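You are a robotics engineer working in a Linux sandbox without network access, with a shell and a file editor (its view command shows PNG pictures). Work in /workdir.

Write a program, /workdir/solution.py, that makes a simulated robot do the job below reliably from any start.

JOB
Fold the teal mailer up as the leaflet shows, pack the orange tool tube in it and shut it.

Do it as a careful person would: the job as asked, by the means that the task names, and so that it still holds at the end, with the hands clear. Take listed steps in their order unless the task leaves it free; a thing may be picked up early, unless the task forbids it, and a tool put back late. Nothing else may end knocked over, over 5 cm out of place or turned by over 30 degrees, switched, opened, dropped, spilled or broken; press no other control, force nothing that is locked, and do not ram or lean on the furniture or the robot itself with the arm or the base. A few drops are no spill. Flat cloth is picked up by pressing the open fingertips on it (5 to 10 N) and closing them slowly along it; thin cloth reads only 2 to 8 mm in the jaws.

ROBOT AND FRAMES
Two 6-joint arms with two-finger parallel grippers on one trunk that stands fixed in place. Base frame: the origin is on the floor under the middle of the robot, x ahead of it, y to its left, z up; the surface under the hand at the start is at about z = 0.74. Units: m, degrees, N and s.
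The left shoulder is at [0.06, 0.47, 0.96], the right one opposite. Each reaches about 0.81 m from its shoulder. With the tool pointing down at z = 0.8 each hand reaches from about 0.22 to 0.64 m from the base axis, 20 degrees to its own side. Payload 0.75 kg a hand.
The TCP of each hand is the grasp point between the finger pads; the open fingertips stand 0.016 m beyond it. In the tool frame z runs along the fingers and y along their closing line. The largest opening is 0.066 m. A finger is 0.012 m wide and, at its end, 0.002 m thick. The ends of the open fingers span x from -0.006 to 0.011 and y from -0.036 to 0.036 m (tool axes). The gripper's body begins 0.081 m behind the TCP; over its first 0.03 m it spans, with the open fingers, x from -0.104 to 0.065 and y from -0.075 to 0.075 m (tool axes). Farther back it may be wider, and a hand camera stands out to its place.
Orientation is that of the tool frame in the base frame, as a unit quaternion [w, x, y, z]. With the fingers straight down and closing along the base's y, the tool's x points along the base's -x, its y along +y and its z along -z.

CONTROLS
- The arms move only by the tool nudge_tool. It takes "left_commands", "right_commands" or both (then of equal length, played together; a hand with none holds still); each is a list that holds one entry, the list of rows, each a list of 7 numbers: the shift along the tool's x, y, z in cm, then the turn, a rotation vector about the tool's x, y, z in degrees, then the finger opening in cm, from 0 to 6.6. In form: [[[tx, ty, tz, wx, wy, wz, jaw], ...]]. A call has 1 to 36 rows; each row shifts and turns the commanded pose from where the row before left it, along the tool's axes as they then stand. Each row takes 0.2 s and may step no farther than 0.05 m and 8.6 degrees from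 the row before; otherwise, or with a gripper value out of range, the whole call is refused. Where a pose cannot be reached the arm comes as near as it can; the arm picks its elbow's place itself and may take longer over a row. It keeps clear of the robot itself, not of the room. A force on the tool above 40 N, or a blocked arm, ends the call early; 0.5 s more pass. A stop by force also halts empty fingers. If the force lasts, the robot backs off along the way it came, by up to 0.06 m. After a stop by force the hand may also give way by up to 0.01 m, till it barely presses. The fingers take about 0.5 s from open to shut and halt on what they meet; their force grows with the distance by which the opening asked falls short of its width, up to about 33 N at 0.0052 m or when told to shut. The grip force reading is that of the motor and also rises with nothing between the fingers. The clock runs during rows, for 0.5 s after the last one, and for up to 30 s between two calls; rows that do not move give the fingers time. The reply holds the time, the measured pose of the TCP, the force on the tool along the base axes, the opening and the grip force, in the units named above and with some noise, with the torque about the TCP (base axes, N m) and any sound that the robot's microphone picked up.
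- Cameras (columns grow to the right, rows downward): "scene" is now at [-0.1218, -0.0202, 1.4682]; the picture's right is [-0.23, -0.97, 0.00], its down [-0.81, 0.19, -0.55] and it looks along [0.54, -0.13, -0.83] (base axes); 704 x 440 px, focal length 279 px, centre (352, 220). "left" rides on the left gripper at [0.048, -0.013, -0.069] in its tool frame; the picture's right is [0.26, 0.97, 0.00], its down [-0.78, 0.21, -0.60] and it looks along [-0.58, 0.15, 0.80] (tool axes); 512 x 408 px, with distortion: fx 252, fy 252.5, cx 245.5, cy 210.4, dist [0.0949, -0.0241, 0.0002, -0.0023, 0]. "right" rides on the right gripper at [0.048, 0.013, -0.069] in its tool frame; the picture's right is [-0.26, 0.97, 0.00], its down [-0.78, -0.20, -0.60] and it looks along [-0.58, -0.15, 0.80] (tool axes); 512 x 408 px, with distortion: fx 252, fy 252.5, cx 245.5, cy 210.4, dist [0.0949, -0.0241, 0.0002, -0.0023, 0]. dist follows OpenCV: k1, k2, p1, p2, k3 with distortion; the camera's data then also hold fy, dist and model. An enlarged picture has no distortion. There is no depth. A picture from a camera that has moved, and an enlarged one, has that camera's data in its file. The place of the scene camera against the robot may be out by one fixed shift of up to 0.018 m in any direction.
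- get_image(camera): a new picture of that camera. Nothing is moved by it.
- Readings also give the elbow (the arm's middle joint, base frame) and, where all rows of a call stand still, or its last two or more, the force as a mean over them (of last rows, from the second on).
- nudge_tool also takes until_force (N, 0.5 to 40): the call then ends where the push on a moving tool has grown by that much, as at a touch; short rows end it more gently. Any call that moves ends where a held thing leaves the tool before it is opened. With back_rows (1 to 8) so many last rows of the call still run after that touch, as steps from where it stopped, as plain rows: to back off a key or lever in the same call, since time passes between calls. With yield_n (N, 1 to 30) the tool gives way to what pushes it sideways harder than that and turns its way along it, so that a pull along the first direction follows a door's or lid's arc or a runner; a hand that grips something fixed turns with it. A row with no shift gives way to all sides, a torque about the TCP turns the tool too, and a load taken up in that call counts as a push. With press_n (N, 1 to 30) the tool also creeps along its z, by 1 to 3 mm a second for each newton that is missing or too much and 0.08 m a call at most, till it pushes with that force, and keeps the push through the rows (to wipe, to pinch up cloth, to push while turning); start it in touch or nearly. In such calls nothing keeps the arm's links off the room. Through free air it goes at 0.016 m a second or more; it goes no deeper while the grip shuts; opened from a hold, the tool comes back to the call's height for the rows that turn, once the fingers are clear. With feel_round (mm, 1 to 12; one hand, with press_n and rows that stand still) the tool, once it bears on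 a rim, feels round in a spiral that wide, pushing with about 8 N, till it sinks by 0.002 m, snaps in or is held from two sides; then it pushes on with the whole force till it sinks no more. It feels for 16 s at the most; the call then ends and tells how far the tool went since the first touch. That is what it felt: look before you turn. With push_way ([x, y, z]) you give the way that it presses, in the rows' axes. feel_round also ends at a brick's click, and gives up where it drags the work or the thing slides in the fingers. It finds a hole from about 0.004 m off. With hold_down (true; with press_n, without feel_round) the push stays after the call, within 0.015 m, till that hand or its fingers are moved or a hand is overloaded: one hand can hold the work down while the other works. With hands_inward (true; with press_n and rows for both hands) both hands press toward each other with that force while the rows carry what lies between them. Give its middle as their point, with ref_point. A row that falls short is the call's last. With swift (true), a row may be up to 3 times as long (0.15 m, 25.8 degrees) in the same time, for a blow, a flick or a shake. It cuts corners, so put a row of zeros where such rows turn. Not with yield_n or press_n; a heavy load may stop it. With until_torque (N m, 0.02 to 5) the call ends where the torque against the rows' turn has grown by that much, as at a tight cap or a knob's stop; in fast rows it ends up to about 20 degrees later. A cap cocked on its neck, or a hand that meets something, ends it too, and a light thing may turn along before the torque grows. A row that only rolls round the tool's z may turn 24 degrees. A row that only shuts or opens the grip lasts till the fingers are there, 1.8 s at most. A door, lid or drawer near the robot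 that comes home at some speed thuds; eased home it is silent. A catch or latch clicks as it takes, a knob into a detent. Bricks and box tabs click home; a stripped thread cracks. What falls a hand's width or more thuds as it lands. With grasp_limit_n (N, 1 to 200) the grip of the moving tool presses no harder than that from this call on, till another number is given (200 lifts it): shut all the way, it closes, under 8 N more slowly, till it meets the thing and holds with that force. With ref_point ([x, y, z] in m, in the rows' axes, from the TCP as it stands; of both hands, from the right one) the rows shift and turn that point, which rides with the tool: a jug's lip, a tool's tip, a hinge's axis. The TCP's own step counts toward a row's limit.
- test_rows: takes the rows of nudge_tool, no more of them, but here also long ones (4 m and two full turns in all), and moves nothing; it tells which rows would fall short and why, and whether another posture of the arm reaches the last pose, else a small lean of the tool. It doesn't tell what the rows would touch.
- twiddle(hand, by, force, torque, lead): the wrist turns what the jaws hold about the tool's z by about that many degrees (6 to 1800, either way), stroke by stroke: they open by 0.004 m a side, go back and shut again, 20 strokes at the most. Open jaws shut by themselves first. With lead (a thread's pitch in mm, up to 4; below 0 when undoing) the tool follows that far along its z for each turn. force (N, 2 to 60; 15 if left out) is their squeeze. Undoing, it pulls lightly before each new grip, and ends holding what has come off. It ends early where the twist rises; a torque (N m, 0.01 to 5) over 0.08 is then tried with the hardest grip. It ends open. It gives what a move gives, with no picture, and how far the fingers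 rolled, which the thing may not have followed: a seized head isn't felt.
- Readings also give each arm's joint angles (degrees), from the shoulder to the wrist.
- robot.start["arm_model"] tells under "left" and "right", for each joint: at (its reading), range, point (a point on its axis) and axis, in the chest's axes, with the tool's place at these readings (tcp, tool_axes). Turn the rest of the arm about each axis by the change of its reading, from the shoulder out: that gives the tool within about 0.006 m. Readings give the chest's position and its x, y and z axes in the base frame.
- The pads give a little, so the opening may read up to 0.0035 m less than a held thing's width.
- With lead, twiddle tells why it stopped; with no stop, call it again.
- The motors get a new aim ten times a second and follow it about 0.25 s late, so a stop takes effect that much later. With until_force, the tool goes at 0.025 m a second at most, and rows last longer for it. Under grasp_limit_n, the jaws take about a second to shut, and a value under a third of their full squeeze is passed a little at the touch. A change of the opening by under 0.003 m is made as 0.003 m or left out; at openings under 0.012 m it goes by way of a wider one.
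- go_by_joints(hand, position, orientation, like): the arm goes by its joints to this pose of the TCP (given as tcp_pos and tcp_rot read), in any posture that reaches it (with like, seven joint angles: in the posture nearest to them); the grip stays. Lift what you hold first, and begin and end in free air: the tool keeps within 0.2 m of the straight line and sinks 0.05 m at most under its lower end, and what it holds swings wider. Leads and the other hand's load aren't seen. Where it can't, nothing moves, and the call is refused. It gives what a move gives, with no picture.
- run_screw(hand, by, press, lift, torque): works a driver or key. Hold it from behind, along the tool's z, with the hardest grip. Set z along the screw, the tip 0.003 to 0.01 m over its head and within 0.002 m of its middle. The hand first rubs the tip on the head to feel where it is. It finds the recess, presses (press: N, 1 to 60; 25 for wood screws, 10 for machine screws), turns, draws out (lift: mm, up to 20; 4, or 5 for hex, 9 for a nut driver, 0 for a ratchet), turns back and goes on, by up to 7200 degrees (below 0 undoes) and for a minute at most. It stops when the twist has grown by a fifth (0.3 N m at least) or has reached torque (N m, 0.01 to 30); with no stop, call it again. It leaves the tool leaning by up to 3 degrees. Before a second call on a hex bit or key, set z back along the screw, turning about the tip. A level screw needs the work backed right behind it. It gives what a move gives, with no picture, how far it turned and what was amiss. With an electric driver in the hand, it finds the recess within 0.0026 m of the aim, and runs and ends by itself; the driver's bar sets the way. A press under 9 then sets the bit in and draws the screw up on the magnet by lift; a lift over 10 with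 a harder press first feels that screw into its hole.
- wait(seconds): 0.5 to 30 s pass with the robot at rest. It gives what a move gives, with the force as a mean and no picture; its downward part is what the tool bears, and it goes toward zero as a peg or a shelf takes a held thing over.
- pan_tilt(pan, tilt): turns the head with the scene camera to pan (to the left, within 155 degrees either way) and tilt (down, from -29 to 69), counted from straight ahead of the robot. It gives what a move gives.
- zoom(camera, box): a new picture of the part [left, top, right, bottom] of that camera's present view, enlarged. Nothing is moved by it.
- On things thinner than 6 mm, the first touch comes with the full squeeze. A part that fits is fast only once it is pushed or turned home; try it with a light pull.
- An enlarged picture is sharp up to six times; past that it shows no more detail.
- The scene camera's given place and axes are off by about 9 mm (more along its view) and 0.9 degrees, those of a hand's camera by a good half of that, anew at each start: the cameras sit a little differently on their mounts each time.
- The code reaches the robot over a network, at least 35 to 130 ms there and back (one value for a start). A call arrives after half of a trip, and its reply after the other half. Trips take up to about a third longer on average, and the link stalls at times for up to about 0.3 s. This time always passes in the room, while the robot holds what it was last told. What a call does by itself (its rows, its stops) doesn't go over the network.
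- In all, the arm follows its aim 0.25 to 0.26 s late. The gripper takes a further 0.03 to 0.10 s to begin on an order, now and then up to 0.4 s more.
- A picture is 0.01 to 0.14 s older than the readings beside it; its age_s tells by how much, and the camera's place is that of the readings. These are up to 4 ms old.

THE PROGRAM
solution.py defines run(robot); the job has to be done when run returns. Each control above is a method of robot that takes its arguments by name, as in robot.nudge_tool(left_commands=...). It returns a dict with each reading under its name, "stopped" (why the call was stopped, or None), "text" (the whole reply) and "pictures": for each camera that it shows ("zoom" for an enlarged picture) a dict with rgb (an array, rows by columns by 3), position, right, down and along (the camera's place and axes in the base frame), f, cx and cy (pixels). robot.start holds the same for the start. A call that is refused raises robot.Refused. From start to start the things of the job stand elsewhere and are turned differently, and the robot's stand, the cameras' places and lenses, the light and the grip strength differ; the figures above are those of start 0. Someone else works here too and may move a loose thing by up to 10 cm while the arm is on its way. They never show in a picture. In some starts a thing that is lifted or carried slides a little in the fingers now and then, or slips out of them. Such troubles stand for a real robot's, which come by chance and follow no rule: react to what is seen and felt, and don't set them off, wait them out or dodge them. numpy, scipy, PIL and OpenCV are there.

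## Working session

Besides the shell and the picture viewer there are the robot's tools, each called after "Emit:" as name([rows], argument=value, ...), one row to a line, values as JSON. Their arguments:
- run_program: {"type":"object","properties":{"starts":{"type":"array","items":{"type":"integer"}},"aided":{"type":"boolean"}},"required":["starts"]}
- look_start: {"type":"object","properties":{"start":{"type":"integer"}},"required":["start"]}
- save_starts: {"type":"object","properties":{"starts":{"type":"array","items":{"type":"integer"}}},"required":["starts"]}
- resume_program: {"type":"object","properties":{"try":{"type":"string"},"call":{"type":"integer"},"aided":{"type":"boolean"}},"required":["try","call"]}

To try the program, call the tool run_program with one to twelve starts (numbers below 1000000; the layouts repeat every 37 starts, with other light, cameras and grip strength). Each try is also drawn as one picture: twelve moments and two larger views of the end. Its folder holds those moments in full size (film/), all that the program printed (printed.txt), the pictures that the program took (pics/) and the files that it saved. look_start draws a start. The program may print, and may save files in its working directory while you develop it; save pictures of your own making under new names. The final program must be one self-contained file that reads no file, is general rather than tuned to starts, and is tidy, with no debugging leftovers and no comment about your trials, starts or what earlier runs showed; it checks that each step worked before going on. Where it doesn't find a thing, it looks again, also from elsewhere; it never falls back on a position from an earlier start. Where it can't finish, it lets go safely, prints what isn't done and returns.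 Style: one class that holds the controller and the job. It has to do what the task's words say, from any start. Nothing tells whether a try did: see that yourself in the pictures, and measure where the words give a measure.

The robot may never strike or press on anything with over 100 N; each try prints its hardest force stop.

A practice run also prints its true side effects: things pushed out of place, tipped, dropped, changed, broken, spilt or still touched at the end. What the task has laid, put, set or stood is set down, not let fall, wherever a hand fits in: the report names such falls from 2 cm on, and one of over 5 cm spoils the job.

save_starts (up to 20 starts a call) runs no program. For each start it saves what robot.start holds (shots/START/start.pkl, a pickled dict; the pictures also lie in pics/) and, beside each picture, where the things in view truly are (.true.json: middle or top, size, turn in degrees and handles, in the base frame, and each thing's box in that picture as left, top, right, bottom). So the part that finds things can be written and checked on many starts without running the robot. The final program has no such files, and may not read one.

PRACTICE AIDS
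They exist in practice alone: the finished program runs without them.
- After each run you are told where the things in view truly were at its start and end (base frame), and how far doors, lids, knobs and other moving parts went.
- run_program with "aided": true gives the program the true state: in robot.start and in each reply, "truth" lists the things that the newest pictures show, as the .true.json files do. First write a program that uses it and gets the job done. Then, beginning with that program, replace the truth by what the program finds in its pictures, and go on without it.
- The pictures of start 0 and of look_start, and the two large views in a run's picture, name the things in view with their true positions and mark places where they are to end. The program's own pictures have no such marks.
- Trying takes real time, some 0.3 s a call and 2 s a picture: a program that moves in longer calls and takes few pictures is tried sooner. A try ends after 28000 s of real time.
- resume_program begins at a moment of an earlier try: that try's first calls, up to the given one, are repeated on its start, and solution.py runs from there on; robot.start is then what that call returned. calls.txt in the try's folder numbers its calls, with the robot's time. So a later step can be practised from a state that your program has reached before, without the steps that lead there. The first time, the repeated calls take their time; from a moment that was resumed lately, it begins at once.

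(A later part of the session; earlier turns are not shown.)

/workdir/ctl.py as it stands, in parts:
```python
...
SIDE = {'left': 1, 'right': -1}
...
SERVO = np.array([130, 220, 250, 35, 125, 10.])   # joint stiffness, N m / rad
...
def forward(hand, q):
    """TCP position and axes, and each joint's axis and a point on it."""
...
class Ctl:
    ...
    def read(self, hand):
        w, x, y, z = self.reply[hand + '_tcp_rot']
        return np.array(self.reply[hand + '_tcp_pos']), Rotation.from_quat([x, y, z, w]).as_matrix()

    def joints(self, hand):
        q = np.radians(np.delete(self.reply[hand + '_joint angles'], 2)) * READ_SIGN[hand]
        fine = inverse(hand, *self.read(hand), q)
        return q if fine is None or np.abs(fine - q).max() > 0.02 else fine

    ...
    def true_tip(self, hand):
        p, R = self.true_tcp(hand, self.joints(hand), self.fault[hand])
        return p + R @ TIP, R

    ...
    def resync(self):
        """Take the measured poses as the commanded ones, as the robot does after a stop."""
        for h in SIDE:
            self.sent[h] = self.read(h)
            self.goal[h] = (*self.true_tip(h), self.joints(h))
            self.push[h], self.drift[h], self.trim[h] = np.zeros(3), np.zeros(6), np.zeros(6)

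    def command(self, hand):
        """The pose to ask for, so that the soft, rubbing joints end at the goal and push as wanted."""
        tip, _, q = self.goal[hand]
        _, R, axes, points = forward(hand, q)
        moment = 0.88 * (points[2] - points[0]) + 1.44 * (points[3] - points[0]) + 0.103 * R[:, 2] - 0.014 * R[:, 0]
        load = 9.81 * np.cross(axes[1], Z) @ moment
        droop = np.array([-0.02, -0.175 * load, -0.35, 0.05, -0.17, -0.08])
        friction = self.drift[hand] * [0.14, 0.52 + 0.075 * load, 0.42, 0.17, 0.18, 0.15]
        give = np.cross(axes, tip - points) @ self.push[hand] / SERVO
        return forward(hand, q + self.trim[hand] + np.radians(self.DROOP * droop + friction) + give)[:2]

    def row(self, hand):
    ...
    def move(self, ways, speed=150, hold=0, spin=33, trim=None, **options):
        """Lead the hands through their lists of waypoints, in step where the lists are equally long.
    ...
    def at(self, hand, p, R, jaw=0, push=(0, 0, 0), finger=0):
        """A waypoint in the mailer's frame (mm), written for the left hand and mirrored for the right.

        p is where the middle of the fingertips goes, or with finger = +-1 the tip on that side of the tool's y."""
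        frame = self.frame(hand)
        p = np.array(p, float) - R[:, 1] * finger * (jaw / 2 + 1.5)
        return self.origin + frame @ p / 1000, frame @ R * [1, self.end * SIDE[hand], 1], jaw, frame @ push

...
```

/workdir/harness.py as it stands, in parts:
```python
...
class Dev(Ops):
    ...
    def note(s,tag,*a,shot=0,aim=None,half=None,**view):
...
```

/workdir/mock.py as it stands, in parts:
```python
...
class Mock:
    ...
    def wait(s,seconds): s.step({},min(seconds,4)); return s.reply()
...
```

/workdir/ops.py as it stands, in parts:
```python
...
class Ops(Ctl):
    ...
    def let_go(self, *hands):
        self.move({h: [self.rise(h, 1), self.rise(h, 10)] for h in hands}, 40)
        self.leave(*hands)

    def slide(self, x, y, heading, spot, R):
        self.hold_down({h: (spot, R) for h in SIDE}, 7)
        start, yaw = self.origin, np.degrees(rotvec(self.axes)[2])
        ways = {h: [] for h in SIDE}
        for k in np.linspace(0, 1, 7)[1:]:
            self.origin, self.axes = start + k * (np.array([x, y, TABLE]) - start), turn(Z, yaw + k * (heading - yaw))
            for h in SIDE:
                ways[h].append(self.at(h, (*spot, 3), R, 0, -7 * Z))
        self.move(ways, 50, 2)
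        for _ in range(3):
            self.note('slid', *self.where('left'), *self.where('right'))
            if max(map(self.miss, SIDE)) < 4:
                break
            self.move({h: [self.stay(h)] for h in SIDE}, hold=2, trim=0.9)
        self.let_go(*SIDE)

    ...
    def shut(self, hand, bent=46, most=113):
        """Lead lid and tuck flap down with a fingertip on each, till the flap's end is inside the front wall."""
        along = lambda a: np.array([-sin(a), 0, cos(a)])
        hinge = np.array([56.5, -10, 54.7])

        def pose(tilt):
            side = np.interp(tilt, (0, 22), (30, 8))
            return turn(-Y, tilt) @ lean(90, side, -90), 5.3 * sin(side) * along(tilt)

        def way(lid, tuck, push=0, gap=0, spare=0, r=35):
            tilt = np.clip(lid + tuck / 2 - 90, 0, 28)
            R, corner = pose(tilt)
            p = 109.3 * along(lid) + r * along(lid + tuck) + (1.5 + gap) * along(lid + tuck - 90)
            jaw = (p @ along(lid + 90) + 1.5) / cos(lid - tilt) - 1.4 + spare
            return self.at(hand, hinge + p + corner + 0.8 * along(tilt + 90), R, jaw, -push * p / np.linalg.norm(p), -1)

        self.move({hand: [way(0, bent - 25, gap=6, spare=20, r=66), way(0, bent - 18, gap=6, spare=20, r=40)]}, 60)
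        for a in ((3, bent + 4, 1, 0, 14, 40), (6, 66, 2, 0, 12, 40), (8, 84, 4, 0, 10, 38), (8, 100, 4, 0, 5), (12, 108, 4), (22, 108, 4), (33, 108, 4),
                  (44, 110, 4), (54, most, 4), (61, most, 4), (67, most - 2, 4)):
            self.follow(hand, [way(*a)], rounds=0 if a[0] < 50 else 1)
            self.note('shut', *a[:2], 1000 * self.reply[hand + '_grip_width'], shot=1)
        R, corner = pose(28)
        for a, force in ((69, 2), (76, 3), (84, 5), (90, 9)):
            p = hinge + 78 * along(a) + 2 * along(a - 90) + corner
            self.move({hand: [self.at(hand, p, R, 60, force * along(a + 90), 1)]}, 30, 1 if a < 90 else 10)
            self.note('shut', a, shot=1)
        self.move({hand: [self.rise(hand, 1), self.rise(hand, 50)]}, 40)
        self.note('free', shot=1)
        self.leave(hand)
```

```bash
cd /workdir; ls runs | tail -5; cat runs/052_start18/printed.txt | tail -20; cat runs/051_start18/printed.txt; cat m1.py; cat mock.py
```

```text
048_start18
049_start18
050_start18
051_start18
052_start18
5 ['left_commands'] t: 857.8 | left_tcp_pos: [0.3601, -0.008, 0.8501] | left_tcp_rot: [0.172, 0.702, 0.691, -0.003] | left_contact_force: [-1.5, 2.4, 0.6] | left_wrist_torque: [-0.04, -0.07, 0.03] | left_grip_width: 0.0396 | left_grip_force: 4.1 | left_joint angles: [59.5, 36.6, 0.0, 78.5, -6.3, 45.7, -27.8] | left_elbow: [0.1749, 0.2749, 1.1649] | right_tcp_pos: [0.377, -0.099, 0.8071] | right_tcp_rot: [-0.187, 0.636, 0.713, 0.228] | rig
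left before [367.7  -6.6 862.9] read [360.1  -8.  850.1] sent(end) [362.415  -7.95  845.515] goal [359.696  -9.503 848.71 ]
right before [377.2 -99.1 807.3] read [377.  -99.  807.1] sent(end) [ 370.851 -105.38   789.553] goal [ 380.477 -100.883  807.421]
9 ['left_commands'] t: 874.8 | left_tcp_pos: [0.3347, -0.0118, 0.8504] | left_tcp_rot: [0.232, 0.69, 0.678, 0.107] | left_contact_force: [-0.7, 0.2, -0.1] | left_wrist_torque: [-0.06, -0.05, -0.02] | left_grip_width: 0.0601 | left_grip_force: 0.2 | left_joint angles: [67.8, 35.1, 0.0, 84.2, -31.4, 44.1, -3.5] | left_elbow: [0.1441, 0.265, 1.1711] | right_tcp_pos: [0.3767, -0.0997, 0.8064] | right_tcp_rot: [-0.184, 0.636, 0.714, 0.226] | r
left before [329.1 -11.5 810.8] read [334.7 -11.8 850.4] sent(end) [331.233 -17.14  876.769] goal [330.387  -9.424 847.13 ]
right before [376.9 -99.8 806.4] read [376.7 -99.7 806.4] sent(end) [ 370.851 -105.38   789.553] goal [ 380.477 -100.883  807.421]
left offset [ 2.125 -0.436  3.7  ] droop [ -1.374   1.338 -20.3  ]
right offset [ 0.919 -1.235  8.5  ] droop [  2.545   0.463 -18.33 ]
shut 3.0 50.0 43.9 | l=4 tf=46 | M[0 0 0] -0 t0 lerr[3 0 0]
shut 6.0 66.0 47.9 | l=8 tf=56 | M[0 0 0] -0 t0 lerr[2 1 2] lF[ 6 -6  1]
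shut 8.0 84.0 47.9 | l=8 tf=78 | M[0 0 0] -0 t0 lerr[1 1 2] lF[ 5 -5  3]
shut 8.0 100.0 40.3 | l=8 tf=102 | M[0 0 0] -0 t0 lerr[-1  1 -3] lF[ 1 -1  6]
shut 12.0 108.0 34.9 | l=9 tf=103 | M[0 0 0] -0 t0 lerr[2 1 4] lF[ 4 -5  5]
shut 22.0 108.0 35.3 | l=17 tf=104 | M[0 0 0] -0 t0 lerr[3 1 6] lF[ 4 -3  7]
shut 33.0 108.0 41.4 | l=30 tf=108 | M[0 0 0] -0 t0 lF[ 3 -3  5]
shut 44.0 110.0 41.4 | l=43 tf=110 | M[0 0 0] -0 t0 lF[-1 -2  7]
shut 54.0 113.0 38.5 | l=52 tf=116 | M[0 0 0] -0 t0 lF[-5  5  3] rerr[-1 -3 -1]
shut 61.0 113.0 39.6 | l=60 tf=115 | M[0 0 0] -0 t0 lF[-1  0  4] rerr[-1 -3 -1]
shut 67.0 111.0 40.7 | l=67 tf=112 | M[0 0 0] -0 t0 lF[-4  3  6] rerr[-1 -3 -1]
shut 69.0 | l=57 tf=82 | M[0 0 0] -0 t0 lerr[ 6 -1 12] rerr[-1 -3 -1]
shut 76.0 | l=63 tf=73 | M[0 0 0] -0 t0 lerr[ 3 -2 13] rerr[-1 -3 -1]
shut 84.0 | l=71 tf=64 | M[0 0 0] -0 t0 lerr[ 2 -2 15] rerr[-1 -3 -1]
shut 90.0 | l=76 tf=60 | M[ 0 -1  0] -0 t0 lerr[ 3 -2 18] rerr[-1 -3 -1]
free  | l=49 tf=67 | M[ 0 -1  0] -0 t0 lerr[ 3 -5 13] rerr[-1 -3 -1]
end  | l=40 tf=67 | M[-1  0  0] -1 t0 lerr[ 3 -1  3] rerr[ 2 -1 13]
end  | l=40 tf=67 | M[-1  0  0] -1 t0 lerr[ 3 -1  3] rerr[ 2 -1 13]
from harness import *
s=mocked(dict(az=270,el=10,half=0.2,at=(0.40,0.0,0.87)),x=0.385,y=0,yaw=0,tube=(.375,0,90),built=True,k=1.6,ang={'lid wing':98}); s.robot.m.geom('leaflet').pos[0]=0.595; s.qh='left'
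s.truth=lambda r:{k:v for k,v in Dev.truth(s,r).items() if 'wall' not in k and 'ear' not in k and 'wing' not in k}
try:
    s.hold_side('right'); s.fold_tuck('left'); s.shut('left'); s.let_go('right'); s.note('end')
except Trouble as e: print(e)
s.robot.frames=s.robot.frames[::2]; s.robot.sheet(4)
"""My own rough surrogate of arms + blank, for designing paths offline."""
import numpy as np, mujoco, cv2, copy
from dev import *
from kin import *
KP=np.array([130,220,250,35,125,10.])
# name: parent, hinge point (u,v), axis, outline
def panels():
    D={'floor':(None,(0,0),None,[(-56.5,-93),(56.5,-93),(56.5,93),(-56.5,93)]),
     'front wall':('floor',(-56.5,0),(0,1),[(-56.5,-91.5),(-110.5,-91.5),(-110.5,91.5),(-56.5,91.5)]),
     'back wall':('floor',(56.5,0),(0,-1),[(56.5,-91.5),(109.7,-91.5),(109.7,91.5),(56.5,91.5)]),
     'lid':('back wall',(109.7,0),(0,-1),[(109.7,-83.5),(220.5,-83.5),(220.5,83.5),(109.7,83.5)]),
     'tuck flap':('lid',(219,0),(0,-1),[(219,-78),(247,-78),(262,-71),(267.5,-55),(267.5,55),(262,71),(247,78),(219,78)])}
    for n,s in(('left',1),('right',-1)):
        m=lambda P:[(u,s*v) for u,v in P]; ear=[(60,90.5),(60,141),(63,144),(92,144),(106.5,119),(108.5,90.5)]
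        D[n+' front ear']=('front wall',(0,s*90.5),(s,0),m([(-u,v) for u,v in ear]))
        D[n+' back ear']=('back wall',(0,s*90.5),(s,0),m(ear))
        D[n+' outer wall']=('floor',(0,s*93.5),(s,0),m([(-58.5,94.5),(58.5,94.5),(58.5,148.5),(-58.5,148.5)]))
        D[n+' wall top']=(n+' outer wall',(0,s*147),(s,0),m([(-54.5,147),(54.5,147),(54.5,154),(-54.5,154)]))
        D[n+' inner wall']=(n+' wall top',(0,s*154),(s,0),m([(-54.5,154),(54.5,154),(51.5,205.5),(-51.5,205.5)]))
        D[n+' lid wing']=('lid',(0,s*82.5),(s,0),m([(113,82.5),(117,98),(125,105.5),(143,119),(159,127),(198.5,127),(213.5,82.5)]))
    return D
PAN=panels()
f3=lambda a:' '.join(f'{x:.6g}' for x in np.ravel(a))
def build(x,y,yaw,tube,mu,up=False):
    A=[];
    def body(n):
        par,h,ax,o=PAN[n]; V=[(u-h[0],v-h[1],z) for u,v in o for z in(-1.5,1.5)]; A.append(f'<mesh name="{n}" vertex="{f3(np.array(V)/1000)}"/>')
        if par is None: t=f'<body name="{n}" pos="{x} {y} 0.7415" euler="0 0 {yaw}"><freejoint name="box"/>'
        else: t=f'<body name="{n}" pos="{f3(np.r_[np.subtract(h,PAN[par][1]),0]/1000)}"><joint name="{n}" axis="{ax[0]} {ax[1]} 0" range="-80 172" armature="2e-5" damping="0.02"/>'
        t+=f'<geom name="{n}" type="mesh" mesh="{n}" density="150" friction="{mu}" rgba="0.2 0.7 0.7 1"/>'
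        return t+''.join(body(k) for k in PAN if PAN[k][0]==n)+'</body>'
    B=body('floor'); ACT=''
    for s in(1,-1):
        V=[(xx,s*yy,16-d) for d,xs,ys in((0,(-0.7,10),(0,1.6)),(60,(-21,24),(4.5,26)),(88,(-27,30),(7,26))) for xx in xs for yy in ys]
        A.append(f'<mesh name="f{s}" vertex="{f3(np.array(V)/1000)}"/>')
    for h in SH:
        g=lambda n,lo,hi:f'<geom name="{h} {n}" class="arm" type="box" pos="{f3((np.add(lo,hi)/2*[1,1,-1]+[0,0,16])/1000)}" size="{f3(np.subtract(hi,lo)/2000)}"/>'
        fl=[0.27,3.6,1.8,0.09,0.39,0.026]; J=lambda i,ax:f'<joint name="{h}{i}" axis="{ax}" armature="{[.2,.4,.3,.02,.05,.005][i]}" frictionloss="{fl[i]}" damping="{KP[i]*0.12}"/>'
        cy=13*(-1 if h=='left' else 1)
        B+=f'''<body pos="{f3(SH[h])}" gravcomp="1">{J(0,"0 0 1")}{J(1,"0 1 0")}<geom name="{h} upper" class="arm" type="capsule" fromto="0 0 0 0 0 .3" size=".025"/>
        <body pos=".06 0 .3" euler="0 -90 0" gravcomp="1">{J(2,"0 1 0")}<geom name="{h} fore" class="arm" type="capsule" fromto="0 0 0 .29 0 0" size=".028"/>
        <body pos=".3 0 0" gravcomp="1">{J(3,"1 0 0")}{J(4,"0 1 0")}{J(5,"1 0 0")}<inertial pos="0 0 0" mass=".1" diaginertia="1e-3 1e-3 1e-3"/>
        <body name="{h} tool" pos=".2 0 0" quat="{f3(qR(F))}" gravcomp="1">{g("rail",(-22,-77,88),(22,77,120))}{g("d405",(-108,-23,110),(-20,23,158))}{g("cam",(42,cy-12,85),(66,cy+12,110))}{g("wrist",(-25,-25,120),(25,25,225))}'''
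        for s in(1,-1):
            B+=f'<body gravcomp="1"><joint name="{h} f{s}" type="slide" axis="0 {s} 0" range="0 .034" damping="60" armature=".3"/><geom name="{h} finger{s}" class="arm" type="mesh" mesh="f{s}" contype="{2 if h=="left" else 4}" friction="1.0"/></body>'
        B+='</body></body></body></body>'
        ACT+=''.join(f'<position joint="{h}{i}" kp="{KP[i]}"/>' for i in range(6))+''.join(f'<position joint="{h} f{s}" kp="12000" forcerange="-30 30"/>' for s in(1,-1))
    EQ=''.join(f'<joint joint1="{h} f1" joint2="{h} f-1" solref=".004 1" solimp=".99 .999 .001"/>' for h in SH)
    return f'''<mujoco><option timestep="0.002" integrator="implicitfast" cone="elliptic" impratio="10"/>
    <default><geom solref=".004 1" solimp=".98 .999 .001"/><default class="arm"><geom density="300" contype="2" conaffinity="1" rgba=".3 .3 .3 1" friction="1.0"/></default></default>
    <asset>{"".join(A)}</asset><worldbody><geom name="table" type="plane" size="2 2 .1" pos="0 0 .74" friction="{mu}" rgba=".8 .65 .4 1"/>
    <geom name="deck" type="box" pos="0 0 .8115" size=".195 .6 .0215" rgba=".45 .45 .5 1"/>
    <geom name="leaflet" type="box" pos="{0.595 if x<0.28 or up else 0.66} 0 .84" euler="0 18 0" size=".002 .16 .105" rgba="1 1 1 1"/>
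    <body name="tube" pos="{tube[0]} {tube[1]} .7535" euler="0 0 {tube[2]}"><freejoint name="tube"/><geom name="tube" type="box" size=".0655 .0135 .0135" mass=".1" friction="{mu}" rgba="1 .5 0 1"/></body>
    {B}</worldbody><equality>{EQ}</equality><actuator>{ACT}</actuator></mujoco>'''
class Mock:
    class Refused(Exception): pass
    def __init__(s,x=0.275,y=0,yaw=0,tube=(0.47,0.3,0),ang={},mu=0.5,k=2.2,built=False):
        s.m=m=mujoco.MjModel.from_xml_string(build(x,y,yaw,tube,mu,built or ang.get("back wall",0)>50)); s.d=d=mujoco.MjData(m)
        s.N=[n for n in PAN if n!='floor']; s.ji=[m.joint(n).id for n in s.N]; s.qa=m.jnt_qposadr[s.ji]
        ln=[np.ptp(np.array(PAN[n][3])[:,0 if PAN[n][2][0] else 1])/1000 for n in s.N]; m.jnt_stiffness[s.ji]=k*np.array(ln); m.dof_frictionloss[m.jnt_dofadr[s.ji]]=k*np.array(ln)*0.09
        for n,a in ang.items():
            for nn,i in zip(s.N,s.qa):
                if nn==n or nn.split(' ',1)[-1]==n: d.qpos[i]=m.qpos_spring[i]=np.radians(a)
        for n,i,j in zip(s.N,s.qa,s.ji):
            if built and ('wall' in n or 'ear' in n): m.jnt_stiffness[j]*=60; m.dof_damping[m.jnt_dofadr[j]]=0.5; d.qpos[i]=m.qpos_spring[i]=np.pi/2
        s.built=built; s.cmd={}; s.qc={}; s.jaw={}; s.ai={h:m.jnt_qposadr[m.joint(h+'0').id] for h in SH}; s.hits={}; s.near={}; s.frames=[]; s.fmax=0
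        for h,sg in(('left',1),('right',-1)):
            s.cmd[h]=(np.array([0.3,0.35*sg,1.0]),R0); s.qc[h]=ik(h,*s.cmd[h]); s.jaw[h]=0.066; d.qpos[s.ai[h]:s.ai[h]+8]=[*s.qc[h],.033,.033]
        s.names=[m.geom(i).name for i in range(m.ngeom)]
        s.G={h:[i for i,n in enumerate(s.names) if n.startswith(h) and n.split()[1] in('rail','d405','cam','wrist','fore','finger1','finger-1')] for h in SH}
        s.O=[i for i,n in enumerate(s.names) if n in PAN or n in('deck','leaflet','table')]
        s.step({},0.3); s.start=s.reply()
    def step(s,tg,T):
        m,d=s.m,s.d; n=int(round(T/0.02)); q0={h:s.qc[h].copy() for h in SH}
        for k in range(1,n+1):
            for i,h in enumerate(SH):
                if h in tg:
                    s.qc[h]=q0[h]+(tg[h][0]-q0[h])*k/n
                    s.jaw[h]+=np.clip((tg[h][1] if tg[h][1]>0 else -0.006)-s.jaw[h],-0.003,0.003)
                d.ctrl[8*i:8*i+8]=[*s.qc[h],s.jaw[h]/2,s.jaw[h]/2]
            mujoco.mj_step(m,d,10)
            a=d.qpos[s.qa]; r=m.qpos_spring[s.qa]
            r=r+(a-r>0.25)*np.maximum(0.555*a-r,0)*0.02/1.0; m.qpos_spring[s.qa]=np.minimum(r,a+0.56)
        f=np.zeros(6); s.tf=np.zeros(3)
        for i in range(d.ncon):
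            c=d.contact[i]; a,b=s.names[c.geom1],s.names[c.geom2]; mujoco.mj_contactForce(m,d,i,f)
            if a=='table' and b in PAN: s.tf+=c.frame.reshape(3,3).T@f[:3]
            if f[0]>0.05 and not('table' in(a,b) and(a in PAN or b in PAN or 'tube' in(a,b))): k=tuple(sorted((a,b))); s.hits[k]=max(s.hits.get(k,0),f[0])
        if tg:
            for h in SH:
                for g in s.G[h]:
                    for o in (s.O if 'finger' not in s.names[g] else [])+(s.G['right'] if h=='left' else []):
                        lim=0.03 if o not in s.O else 0.008
                        if s.names[o]!='table' and np.linalg.norm(d.geom_xpos[g]-d.geom_xpos[o])>m.geom_rbound[g]+m.geom_rbound[o]+lim: continue
                        e=mujoco.mj_geomDistance(m,d,g,o,lim,None)
                        if e<lim and e!=0: k=(s.names[g],s.names[o]); s.near[k]=min(s.near.get(k,1),e)
    def reply(s):
        r={'stopped':None,'text':'','t':s.d.time,'pictures':{'scene':None}}
        for h in SH:
            q=s.d.qpos[s.ai[h]:s.ai[h]+8]; p,R=fk(h,q[:6]); a=np.degrees(q[:6])*SG[h]
            r[h+'_tcp_pos']=p; r[h+'_tcp_rot']=qR(R); r[h+'_joint angles']=[a[0],a[1],0,*a[2:]]; r[h+'_grip_width']=q[6]+q[7]
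            r[h+'_contact_force']=np.linalg.lstsq(jac(h,q[:6]).T,KP*(q[:6]-s.qc[h]),rcond=None)[0][:3]
        b=s.d.body('floor'); R=b.xmat.reshape(3,3); t=s.d.body('tube'); Rt=t.xmat.reshape(3,3)
        r['truth']=[dict(name='teal mailer',centre=b.xpos.copy(),yaw=round(np.degrees(np.arctan2(R[1,0],R[0,0]))-90,1),tilt=round(np.degrees(np.arccos(min(1,R[2,2]))))),
          dict(name='orange tool tube',centre=t.xpos.copy(),yaw=np.degrees(np.arctan2(Rt[1,0],Rt[0,0])))]+[dict(name='teal mailer '+n,now=np.degrees(s.d.qpos[i])) for n,i in zip(s.N,s.qa)]
        return r
    def nudge_tool(s,left_commands=None,right_commands=None,**kw):
        C={h:c[0] for h,c in(('left',left_commands),('right',right_commands)) if c}
        for i in range(len(next(iter(C.values())))):
            tg={}
            for h in C:
                w=np.array(C[h][i]); p,R=s.cmd[h]
                if np.linalg.norm(w[:3])>5 or np.linalg.norm(w[3:6])>8.6 and np.linalg.norm(w[3:5])>1e-6: raise s.Refused(f'row {w}')
                s.cmd[h]=(p+R@w[:3]/100,R@Ro.from_rotvec(np.radians(w[3:6])).as_matrix()); tg[h]=(ik(h,*s.cmd[h],s.qc[h]),w[6]/100)
            s.step(tg,0.2)
        s.step(tg,0.5); return s.reply()
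    def go_by_joints(s,hand,position,orientation,like=None):
        s.cmd[hand]=(np.array(position),Rq(orientation)); q=ik(hand,*s.cmd[hand],np.radians(np.delete(like,2))*SG[hand]); s.qc[hand]=q; s.d.qpos[s.ai[hand]:s.ai[hand]+6]=q; s.step({},0.4); return s.reply()
    def wait(s,seconds): s.step({},min(seconds,4)); return s.reply()
    def report(s):
        ab=lambda k:k.replace('left','L').replace('right','R').replace(' wall','').replace(' lid wing',' wing').replace('finger','f')
        t=' '.join(f'[{ab(a)}|{ab(b)} {f:.0f}]' for (a,b),f in s.hits.items() if f>0.5 and not(a=='floor' and 'finger' in b)); n=' '.join(f'[{ab(a)}|{ab(b)} {1000*e:.0f}]' for (a,b),e in s.near.items())
        s.hits={}; s.near={}; return f'T{s.tf.round().astype(int)} '+t+(' NEAR '+n if n else '')
    def shot(s,tag='',az=200,el=35,at=None,half=0.2,W=330,H=250):
        m,d=s.m,s.d; at=d.body('floor').xpos+[0.01,0,0.07] if at is None else np.array(at)
        e=np.array([np.cos(np.radians(el))*np.cos(np.radians(az)),np.cos(np.radians(el))*np.sin(np.radians(az)),np.sin(np.radians(el))]); r=np.cross(-e,[0,0,1]); r/=np.linalg.norm(r); dn=np.cross(-e,r)
        X,Y=np.meshgrid(np.linspace(-half,half,W),np.linspace(-half*H/W,half*H/W,H)); V=(-2*e+X[...,None]*r+Y[...,None]*dn).reshape(-1,3); V/=np.linalg.norm(V,axis=1)[:,None]
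        gid=np.zeros(W*H,'i4'); dist=np.zeros(W*H); nr=np.zeros(3*W*H); m.geom('deck').group=3; m.geom('leaflet').group=3
        mujoco.mj_multiRay(m,d,at+2*e,V.ravel(),np.array([1,1,1,0,0,0],'u1'),1,-1,gid,dist,nr,W*H,100.)
        sh=0.55+0.45*np.abs(nr.reshape(-1,3)@np.array([0.45,0.3,0.84])); im=(m.geom_rgba[gid,2::-1]*sh[:,None]*255).reshape(H,W,3); g=gid.reshape(H,W); im[g<0]=230
        im[1:][g[1:]!=g[:-1]]=0; im[:,1:][g[:,1:]!=g[:,:-1]]=0; im=im.astype('u1').copy(); cv2.putText(im,tag,(3,13),0,0.45,(0,0,255),1); s.frames.append(im)
    def sheet(s,cols=4):
        F=s.frames+[s.frames[0]*0]*(-len(s.frames)%cols); cv2.imwrite('/workdir/m.png',np.vstack([np.hstack(F[i:i+cols]) for i in range(0,len(F),cols)]))
if __name__=='__main__':
    import time; t=time.time(); r=Mock(ang={'front wall':88,'back wall':88,'front ear':85,'back ear':85,'left outer wall':40,'left wall top':50,'left inner wall':50}); r.wait(3); print(time.time()-t,r.report())
    r.shot('a'); r.shot('b',az=180,el=10,half=0.5); print(time.time()-t); r.sheet(2)
```

```bash
cd /workdir; python - <<'E'
s=open('ctl.py').read()
s=s.replace('''        for h in SIDE:
            self.sent[h] = self.read(h)
            self.goal[h] = (*self.true_tip(h), self.joints(h))
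''','''        for h in SIDE:
            self.sent[h] = self.halted(h)
            self.goal[h] = (*self.true_tip(h), self.joints(h))
''')
s=s.replace('''    def command(self, hand):
        """The pose to ask for, so that the soft, rubbing joints end at the goal and push as wanted."""
        tip, _, q = self.goal[hand]
        _, R, axes, points = forward(hand, q)
        moment = 0.88 * (points[2] - points[0]) + 1.44 * (points[3] - points[0]) + 0.103 * R[:, 2] - 0.014 * R[:, 0]
        load = 9.81 * np.cross(axes[1], Z) @ moment
        droop = np.array([-0.02, -0.175 * load, -0.35, 0.05, -0.17, -0.08])
        friction = self.drift[hand] * [0.14, 0.52 + 0.075 * load, 0.42, 0.17, 0.18, 0.15]
        give = np.cross(axes, tip - points) @ self.push[hand] / SERVO
        return forward(hand, q + self.trim[hand] + np.radians(self.DROOP * droop + friction) + give)[:2]
''','''    def sag(self, hand, q):
        """How far each joint hangs behind its aim from the arm's weight, and from friction."""
        _, R, axes, points = forward(hand, q)
        moment = 0.88 * (points[2] - points[0]) + 1.44 * (points[3] - points[0]) + 0.103 * R[:, 2] - 0.014 * R[:, 0]
        load = 9.81 * np.cross(axes[1], Z) @ moment
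        return (self.DROOP * np.radians([-0.02, -0.175 * load, -0.35, 0.05, -0.17, -0.08]),
                np.radians([0.14, 0.52 + 0.075 * load, 0.42, 0.17, 0.18, 0.15]))

    def halted(self, hand):
        """The pose that the robot aims at after a stop."""
        q = self.joints(hand)
        return forward(hand, q + 0.67 * self.sag(hand, q)[0])[:2]

    def command(self, hand):
        """The pose to ask for, so that the soft, rubbing joints end at the goal and push as wanted."""
        tip, _, q = self.goal[hand]
        _, _, axes, points = forward(hand, q)
        droop, friction = self.sag(hand, q)
        give = np.cross(axes, tip - points) @ self.push[hand] / SERVO
        return forward(hand, q + self.trim[hand] + droop + self.drift[hand] * friction + give)[:2]
''')
s=s.replace('''                    self.sent[h] = self.read(h)
                    steps.setdefault''','''                    self.sent[h] = self.halted(h)
                    steps.setdefault''')
open('ctl.py','w').write(s)
s=open('ops.py').read()
s=s.replace('''        for a, force in ((69, 2), (76, 3), (84, 5), (90, 9)):
            p = hinge + 78 * along(a) + 2 * along(a - 90) + corner
            self.move({hand: [self.at(hand, p, R, 60, force * along(a + 90), 1)]}, 30, 1 if a < 90 else 10)
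            self.note('shut', a, shot=1)
''','''        for a, force in ((69, 2), (76, 3), (84, 5), (90, 9)):
            p = hinge + 78 * along(a) + 2 * along(a - 90) + corner
            self.move({hand: [self.at(hand, p, R, 60, force * along(a + 90), 1)]}, 30, 1 if a < 90 else 10, trim=0.5)
            self.note('shut', a, shot=1)
''')
open('ops.py','w').write(s)
E
cat > solution.py <<'E'
import sys; sys.path.insert(0,'/workdir')
from harness import *
def run(robot):
    s=Dev.load(robot,'/workdir/runs/050_start18/a.pkl'); s.aim=(0,0,70); s.half=30
    s.shut('left'); s.let_go('right'); s.note('end',shot=1); s.robot.wait(seconds=20); s.note('end',shot=1)
E
```

```text
(no output)
```

Emit:
resume_program(try="050_start18", call=508, aided=true)

```text
start 18: the program ran to its end; ended at 905 s after 43 calls; force stops 0; side effects: none; picture: runs/053_start18/film.png
truly, at the start (base frame, m): teal mailer middle [0.322, -0.048, 0.741], turned -89.0 degrees; orange tool tube middle [0.538, 0.152, 0.753], turned -7.0 degrees; teal mailer inside top [0.326, -0.048, 0.743], turned -89.0 degrees; teal mailer right back ear middle [0.406, -0.161, 0.741], turned to 0.0 degrees (shut 90.0, open 0.0); teal mailer right wall top middle [0.325, -0.198, 0.741], turned to 0.0 degrees (shut 90.0, open 0.0); teal mailer right outer wall middle [0.325, -0.168, 0.741], turned to -0.0 degrees (shut 90.0, open 0.0); teal mailer right inner wall middle [0.326, -0.228, 0.741], turned to 0.0 degrees (shut 90.0, open 0.0); teal mailer left wall top middle [0.319, 0.101, 0.741], turned to 0.0 degrees (shut 90.0, open 0.0); teal mailer left inner wall middle [0.319, 0.131, 0.741], turned to 0.0 degrees (shut 90.0, open 0.0); teal mailer left outer wall middle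 [0.32, 0.072, 0.741], turned to -0.0 degrees (shut 90.0, open 0.0); teal mailer right lid wing middle [0.49, -0.146, 0.741], turned to 0.0 degrees (shut 90.0, open 0.0); teal mailer right front ear middle [0.243, -0.165, 0.741], turned to -0.0 degrees (shut 90.0, open 0.0); teal mailer left back ear middle [0.402, 0.068, 0.741], turned to 0.0 degrees (shut 90.0, open 0.0); teal mailer back wall middle [0.406, -0.047, 0.741], turned to -0.0 degrees (shut 90.0, open 0.0); teal mailer left front ear middle [0.238, 0.065, 0.741], turned to -0.0 degrees (shut 90.0, open 0.0); teal mailer lid middle [0.487, -0.045, 0.741], turned to -0.0 degrees (shut 90.0, open 0.0)
truly, at the end (base frame, m): teal mailer middle [0.388, 0.002, 0.741], turned -91.0 degrees; orange tool tube middle [0.382, 0.001, 0.756], turned -92.0 degrees; pin block middle [0.478, 0.585, 0.752], turned -90.0 degrees; teal mailer right lid wing middle [0.386, -0.078, 0.814], turned to 98.4 degrees (shut 90.0, open 0.0); teal mailer right wall top middle [0.385, -0.089, 0.795], turned to 83.8 degrees (shut 90.0, open 0.0); yellow hose plug middle [0.475, -0.439, 0.747], turned 0.0 degrees; teal mailer right outer wall middle [0.385, -0.092, 0.768], turned to 89.5 degrees (shut 90.0, open 0.0); drilled hub middle [0.439, 0.688, 0.754], turned -110.0 degrees; red hose plug middle [0.385, -0.419, 0.747], turned 0.0 degrees; teal mailer right inner wall middle [0.386, -0.085, 0.769], turned to 95.4 degrees (shut 90.0, open 0.0); blue hose plug middle [0.43, -0.444, 0.747], turned 0.0 degrees; teal mailer lid middle [0.4, 0.001, 0.829], turned to 50.9 degrees (shut 90.0, open 0.0); teal mailer right front ear middle [0.354, -0.088, 0.766], turned to 89.5 degrees (shut 90.0, open 0.0); teal mailer tuck flap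 middle [0.337, 0.003, 0.852], turned to 64.5 degrees (shut 90.0, open 0.0); teal mailer back wall middle [0.444, 0.0, 0.768], turned to 90.8 degrees (shut 90.0, open 0.0); teal mailer left lid wing middle [0.39, 0.081, 0.814], turned to 97.9 degrees (shut 90.0, open 0.0)
truly, parts that move: teal mailer right back ear turns from 90 (shut) to 0 (open) degrees: 0 at the start, 0 to 0 on the way, 0 at the end; teal mailer right wall top turns from 90 (shut) to 0 (open) degrees: 0 at the start, 0 to 83.8 on the way, 83.8 at the end; teal mailer right outer wall turns from 90 (shut) to 0 (open) degrees: -0 at the start, -0 to 89.7 on the way, 89.5 at the end; teal mailer right inner wall turns from 90 (shut) to 0 (open) degrees: 0 at the start, 0 to 95.4 on the way, 95.4 at the end; teal mailer left wall top turns from 90 (shut) to 0 (open) degrees: 0 at the start, 0 to 93 on the way, 92.9 at the end; teal mailer left inner wall turns from 90 (shut) to 0 (open) degrees: 0 at the start, 0 to 86.3 on the way, 86.3 at the end; teal mailer left outer wall turns from 90 (shut) to 0 (open) degrees: -0 at the start, -0 to 89.5 on the way, 89.5 at the end; teal mailer right lid wing turns from 90 (shut) to 0 (open) degrees: 0 at the start, 0 to 98.5 on the way, 98.4 at the end
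shut 3.0 50.0 43.9 | bw=90 fw=90 liw=86 llw=98 low=90 lwt=93 l=4 rfe=90 riw=95 rlw=98 row=90 rwt=84 tf=46 | M[0 0 0] -0 t0 lerr[3 0 0] lF[ 6 -6  1]
shut 6.0 66.0 47.9 | bw=91 fw=90 lfe=90 liw=86 llw=98 lwt=93 l=8 rfe=90 riw=95 rlw=98 row=90 rwt=84 tf=56 | M[0 0 0] -0 t0 lF[ 6 -6  1]
shut 8.0 84.0 47.9 | bw=91 fw=90 liw=86 llw=98 low=90 lwt=93 l=8 rfe=90 riw=95 rlw=98 row=90 rwt=84 tf=78 | M[0 0 0] -0 t0 lerr[1 1 2] lF[ 5 -6  3]
shut 8.0 100.0 40.0 | bw=91 fw=90 liw=86 llw=98 low=90 lwt=93 l=8 rfe=90 riw=95 rlw=98 row=90 rwt=84 tf=103 | M[0 0 0] -0 t0 lerr[-1  0 -4] lF[ 0 -1  6]
shut 12.0 108.0 35.3 | bw=91 fw=90 liw=86 llw=98 low=90 lwt=93 l=10 rfe=90 riw=95 rlw=98 row=90 rwt=84 tf=106 | M[0 0 0] -0 t0 lF[ 4 -6  3]
shut 22.0 108.0 36.4 | bw=91 fw=90 liw=86 llw=98 low=90 lwt=93 l=16 rfe=90 riw=95 rlw=98 row=90 rwt=84 tf=102 | M[0 0 0] -0 t0 lerr[3 1 7] lF[ 5 -6  6]
shut 33.0 108.0 41.0 | bw=91 fw=90 liw=86 llw=98 low=90 lwt=93 l=29 rfe=90 riw=95 rlw=98 row=90 rwt=84 tf=108 | M[0 0 0] -0 t0 lerr[1 0 2] lF[ 3 -4  4]
shut 44.0 110.0 41.4 | bw=91 fw=90 lfe=90 liw=86 llw=98 lwt=93 l=41 rfe=90 riw=95 rlw=98 row=90 rwt=84 tf=111 | M[0 0 0] -0 t0 lF[-1 -2  8]
shut 54.0 113.0 39.2 | bw=91 fw=90 lfe=90 liw=86 llw=98 lwt=93 l=54 rfe=90 riw=95 rlw=98 row=90 rwt=84 tf=115 | M[0 0 0] -0 t0 lF[-5  4  4]
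shut 61.0 113.0 39.2 | bw=91 fw=90 lfe=90 liw=86 llw=98 lwt=93 l=60 rfe=90 riw=95 rlw=98 row=90 rwt=84 tf=116 | M[0 0 0] -0 t0 lF[-1  1  4]
shut 67.0 111.0 44.3 | bw=91 fw=90 lfe=90 liw=86 llw=98 lwt=93 l=64 rfe=90 riw=95 rlw=98 row=90 rwt=84 tf=112 | M[0 0 0] -0 t0 lF[-2  1  4]
shut 69.0 | bw=91 fw=90 liw=86 llw=98 low=90 lwt=93 l=73 rfe=90 riw=95 rlw=98 row=90 rwt=84 tf=68 | M[0 0 0] -0 t0 lerr[-7 -2 -5] lF[ 4 -6  0]
shut 76.0 | bw=91 fw=90 liw=86 llw=98 low=90 lwt=93 l=80 rfe=90 riw=95 rlw=98 row=90 rwt=84 tf=68 | M[0 0 0] -0 t0 lerr[-7 -1 -6] lF[ 1 -1  4]
shut 84.0 | bw=91 fw=90 liw=86 llw=98 low=90 lwt=93 l=85 rfe=90 riw=95 rlw=98 row=90 rwt=84 tf=58 | M[0 0 0] -0 t0 lerr[-6 -1 -3]
shut 90.0 | bw=92 fw=92 liw=86 llw=98 low=90 lwt=93 l=86 rfe=90 riw=95 rlw=98 row=90 rwt=84 tf=50 | M[ 0 -1  0] -0 t0 lerr[-5 -1  3]
free  | bw=91 fw=91 liw=86 llw=98 low=90 lwt=93 l=61 rfe=90 riw=95 rlw=98 row=90 rwt=84 tf=64 | M[ 0 -1  0] -0 t0 lerr[-2 -3  2]
end  | bw=91 l=51 rfe=90 riw=95 rlw=98 row=90 rwt=84 tf=64 | M[0 0 0] -0 t0
end  | bw=91 l=51 rfe=90 riw=95 rlw=98 row=90 rwt=84 tf=64 | M[0 0 0] -0 t0
```

```bash
cd /workdir; python - <<'E'
s=open('ops.py').read()
s=s.replace('''(61, most, 4), (67, most - 2, 4)):''','''(61, most, 4), (67, most - 2, 4, 0, 0, 33), (71, 109, 4, 0, 0, 30), (74, 106, 4, 0, 0, 25)):''')
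s=s.replace('''((69, 2), (76, 3), (84, 5), (90, 9)):
            p = hinge + 78 *''','''((76, 2), (84, 4), (90, 9)):
            p = hinge + 86 *''')
open('ops.py','w').write(s)
E
cat > solution.py <<'E'
import sys; sys.path.insert(0,'/workdir')
from harness import *
def run(robot):
    s=Dev.load(robot,'/workdir/runs/050_start18/a.pkl'); s.aim=(0,0,70); s.half=30
    tr=s.truth; s.truth=lambda r:{k:v for k,v in tr(r).items() if 'inner' not in k and 'ear' not in k and 'outer' not in k and 'top' not in k}
    s.shut('left'); s.let_go('right'); s.note('end',shot=1); s.robot.wait(seconds=20); s.note('end',shot=1)
E
```

```text
(no output)
```

Emit:
resume_program(try="050_start18", call=508, aided=true)

```text
start 18: the program ran to its end; ended at 910 s after 48 calls; force stops 0; side effects: none; picture: runs/054_start18/film.png
truly, at the start (base frame, m): teal mailer middle [0.322, -0.048, 0.741], turned -89.0 degrees; orange tool tube middle [0.538, 0.152, 0.753], turned -7.0 degrees; teal mailer inside top [0.326, -0.048, 0.743], turned -89.0 degrees; teal mailer right back ear middle [0.406, -0.161, 0.741], turned to 0.0 degrees (shut 90.0, open 0.0); teal mailer right wall top middle [0.325, -0.198, 0.741], turned to 0.0 degrees (shut 90.0, open 0.0); teal mailer right outer wall middle [0.325, -0.168, 0.741], turned to -0.0 degrees (shut 90.0, open 0.0); teal mailer right inner wall middle [0.326, -0.228, 0.741], turned to 0.0 degrees (shut 90.0, open 0.0); teal mailer left wall top middle [0.319, 0.101, 0.741], turned to 0.0 degrees (shut 90.0, open 0.0); teal mailer left inner wall middle [0.319, 0.131, 0.741], turned to 0.0 degrees (shut 90.0, open 0.0); teal mailer left outer wall middle [0.32, 0.072, 0.741], turned to -0.0 degrees (shut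 90.0, open 0.0); teal mailer right lid wing middle [0.49, -0.146, 0.741], turned to 0.0 degrees (shut 90.0, open 0.0); teal mailer right front ear middle [0.243, -0.165, 0.741], turned to -0.0 degrees (shut 90.0, open 0.0); teal mailer left back ear middle [0.402, 0.068, 0.741], turned to 0.0 degrees (shut 90.0, open 0.0); teal mailer back wall middle [0.406, -0.047, 0.741], turned to -0.0 degrees (shut 90.0, open 0.0); teal mailer left front ear middle [0.238, 0.065, 0.741], turned to -0.0 degrees (shut 90.0, open 0.0); teal mailer lid middle [0.487, -0.045, 0.741], turned to -0.0 degrees (shut 90.0, open 0.0)
truly, at the end (base frame, m): teal mailer middle [0.388, 0.002, 0.741], turned -91.0 degrees; orange tool tube middle [0.382, 0.001, 0.756], turned -92.0 degrees; teal mailer inside top [0.392, 0.002, 0.743], turned -91.0 degrees; pin block middle [0.478, 0.585, 0.752], turned -90.0 degrees; teal mailer right wall top middle [0.386, -0.089, 0.795], turned to 83.8 degrees (shut 90.0, open 0.0); yellow hose plug middle [0.475, -0.439, 0.747], turned 0.0 degrees; drilled hub middle [0.439, 0.688, 0.754], turned -110.0 degrees; teal mailer right outer wall middle [0.386, -0.092, 0.768], turned to 89.5 degrees (shut 90.0, open 0.0); red hose plug middle [0.385, -0.419, 0.747], turned 0.0 degrees; blue hose plug middle [0.43, -0.444, 0.747], turned 0.0 degrees; teal mailer right inner wall middle [0.386, -0.085, 0.769], turned to 95.4 degrees (shut 90.0, open 0.0); teal mailer right lid wing middle [0.386, -0.078, 0.773], turned to 98.4 degrees (shut 90.0, open 0.0); teal mailer right front ear middle [0.354, -0.088, 0.767], turned to 89.5 degrees (shut 90.0, open 0.0); teal mailer lid middle [0.388, 0.002, 0.792], turned to 91.4 degrees (shut 90.0, open 0.0); teal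 mailer left wall top middle [0.39, 0.092, 0.794], turned to 92.8 degrees (shut 90.0, open 0.0); teal mailer back wall middle [0.444, 0.0, 0.768], turned to 90.9 degrees (shut 90.0, open 0.0)
truly, parts that move: teal mailer right back ear turns from 90 (shut) to 0 (open) degrees: 0 at the start, 0 to 0 on the way, 0 at the end; teal mailer right wall top turns from 90 (shut) to 0 (open) degrees: 0 at the start, 0 to 83.8 on the way, 83.8 at the end; teal mailer right outer wall turns from 90 (shut) to 0 (open) degrees: -0 at the start, -0 to 89.5 on the way, 89.5 at the end; teal mailer right inner wall turns from 90 (shut) to 0 (open) degrees: 0 at the start, 0 to 95.4 on the way, 95.4 at the end; teal mailer left wall top turns from 90 (shut) to 0 (open) degrees: 0 at the start, 0 to 93 on the way, 92.8 at the end; teal mailer left inner wall turns from 90 (shut) to 0 (open) degrees: 0 at the start, 0 to 86.4 on the way, 86.4 at the end; teal mailer left outer wall turns from 90 (shut) to 0 (open) degrees: -0 at the start, -0 to 89.5 on the way, 89.5 at the end; teal mailer right lid wing turns from 90 (shut) to 0 (open) degrees: 0 at the start, 0 to 98.5 on the way, 98.4 at the end
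shut 3.0 50.0 43.9 | bw=90 fw=90 llw=98 l=4 rlw=98 tf=46 | M[0 0 0] -0 t0 lerr[3 0 0] lF[ 6 -6  1]
shut 6.0 66.0 47.9 | bw=91 fw=90 llw=98 l=8 rlw=98 tf=56 | M[0 0 0] -0 t0 lF[ 6 -6  1]
shut 8.0 84.0 47.9 | bw=91 fw=90 llw=98 l=8 rlw=98 tf=78 | M[0 0 0] -0 t0 lerr[1 1 2] lF[ 5 -6  3]
shut 8.0 100.0 40.0 | bw=91 fw=90 llw=98 l=8 rlw=98 tf=103 | M[0 0 0] -0 t0 lerr[-1  0 -4] lF[ 0 -1  6]
shut 12.0 108.0 35.3 | bw=91 fw=90 llw=98 l=10 rlw=98 tf=106 | M[0 0 0] -0 t0 lF[ 4 -6  3]
shut 22.0 108.0 36.4 | bw=91 fw=90 llw=98 l=16 rlw=98 tf=102 | M[0 0 0] -0 t0 lerr[3 1 7] lF[ 5 -6  6]
shut 33.0 108.0 41.0 | bw=91 fw=90 llw=98 l=29 rlw=98 tf=108 | M[0 0 0] -0 t0 lerr[1 0 2] lF[ 3 -4  4]
shut 44.0 110.0 41.4 | bw=91 fw=90 llw=98 l=41 rlw=98 tf=111 | M[0 0 0] -0 t0 lF[-1 -2  8]
shut 54.0 113.0 39.2 | bw=91 fw=90 llw=98 l=54 rlw=98 tf=115 | M[0 0 0] -0 t0 lF[-5  4  4]
shut 61.0 113.0 39.2 | bw=91 fw=90 llw=98 l=61 rlw=98 tf=116 | M[0 0 0] -0 t0 lF[-2  1  2]
shut 67.0 111.0 39.6 | bw=91 fw=90 llw=98 l=65 rlw=98 tf=114 | M[0 0 0] -0 t0 lF[-2  3  5]
shut 71.0 109.0 39.6 | bw=91 fw=90 llw=98 l=69 rlw=98 tf=112 | M[0 0 0] -0 t0 lF[-1  1  4]
shut 74.0 106.0 36.7 | bw=91 fw=90 llw=98 l=74 rlw=98 tf=104 | M[0 0 0] -0 t0 lerr[-2  0 -3] lF[-1  3  1] rerr[-1 -2  0]
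shut 76.0 | bw=91 fw=90 llw=98 l=76 rlw=98 tf=100 | M[0 0 0] -0 t0 lerr[-5 -4 -1] lF[ 3 -6 -1] rerr[-1 -2  0]
shut 84.0 | bw=91 fw=89 llw=98 l=85 rlw=98 tf=94 | M[0 0 0] -0 t0 lerr[-7 -2 -3] lF[ 2 -2  4] rerr[-1 -2  0]
shut 90.0 | bw=91 fw=89 llw=98 l=91 rlw=98 tf=88 | M[0 0 0] -0 t0 lerr[-8  0 -5] lF[-3  1 11] rerr[-1 -2  0]
free  | bw=91 fw=89 llw=98 l=92 rlw=98 tf=88 | M[0 0 0] -0 t0 rerr[-1 -2  0]
end  | bw=91 l=91 rlw=98 | M[0 0 0] -0 t0 lerr[ 0 -3  2] rerr[-1  0  2]
end  | bw=91 l=91 rlw=98 | M[0 0 0] -0 t0 lerr[ 0 -3  2] rerr[-1  0  2]
```

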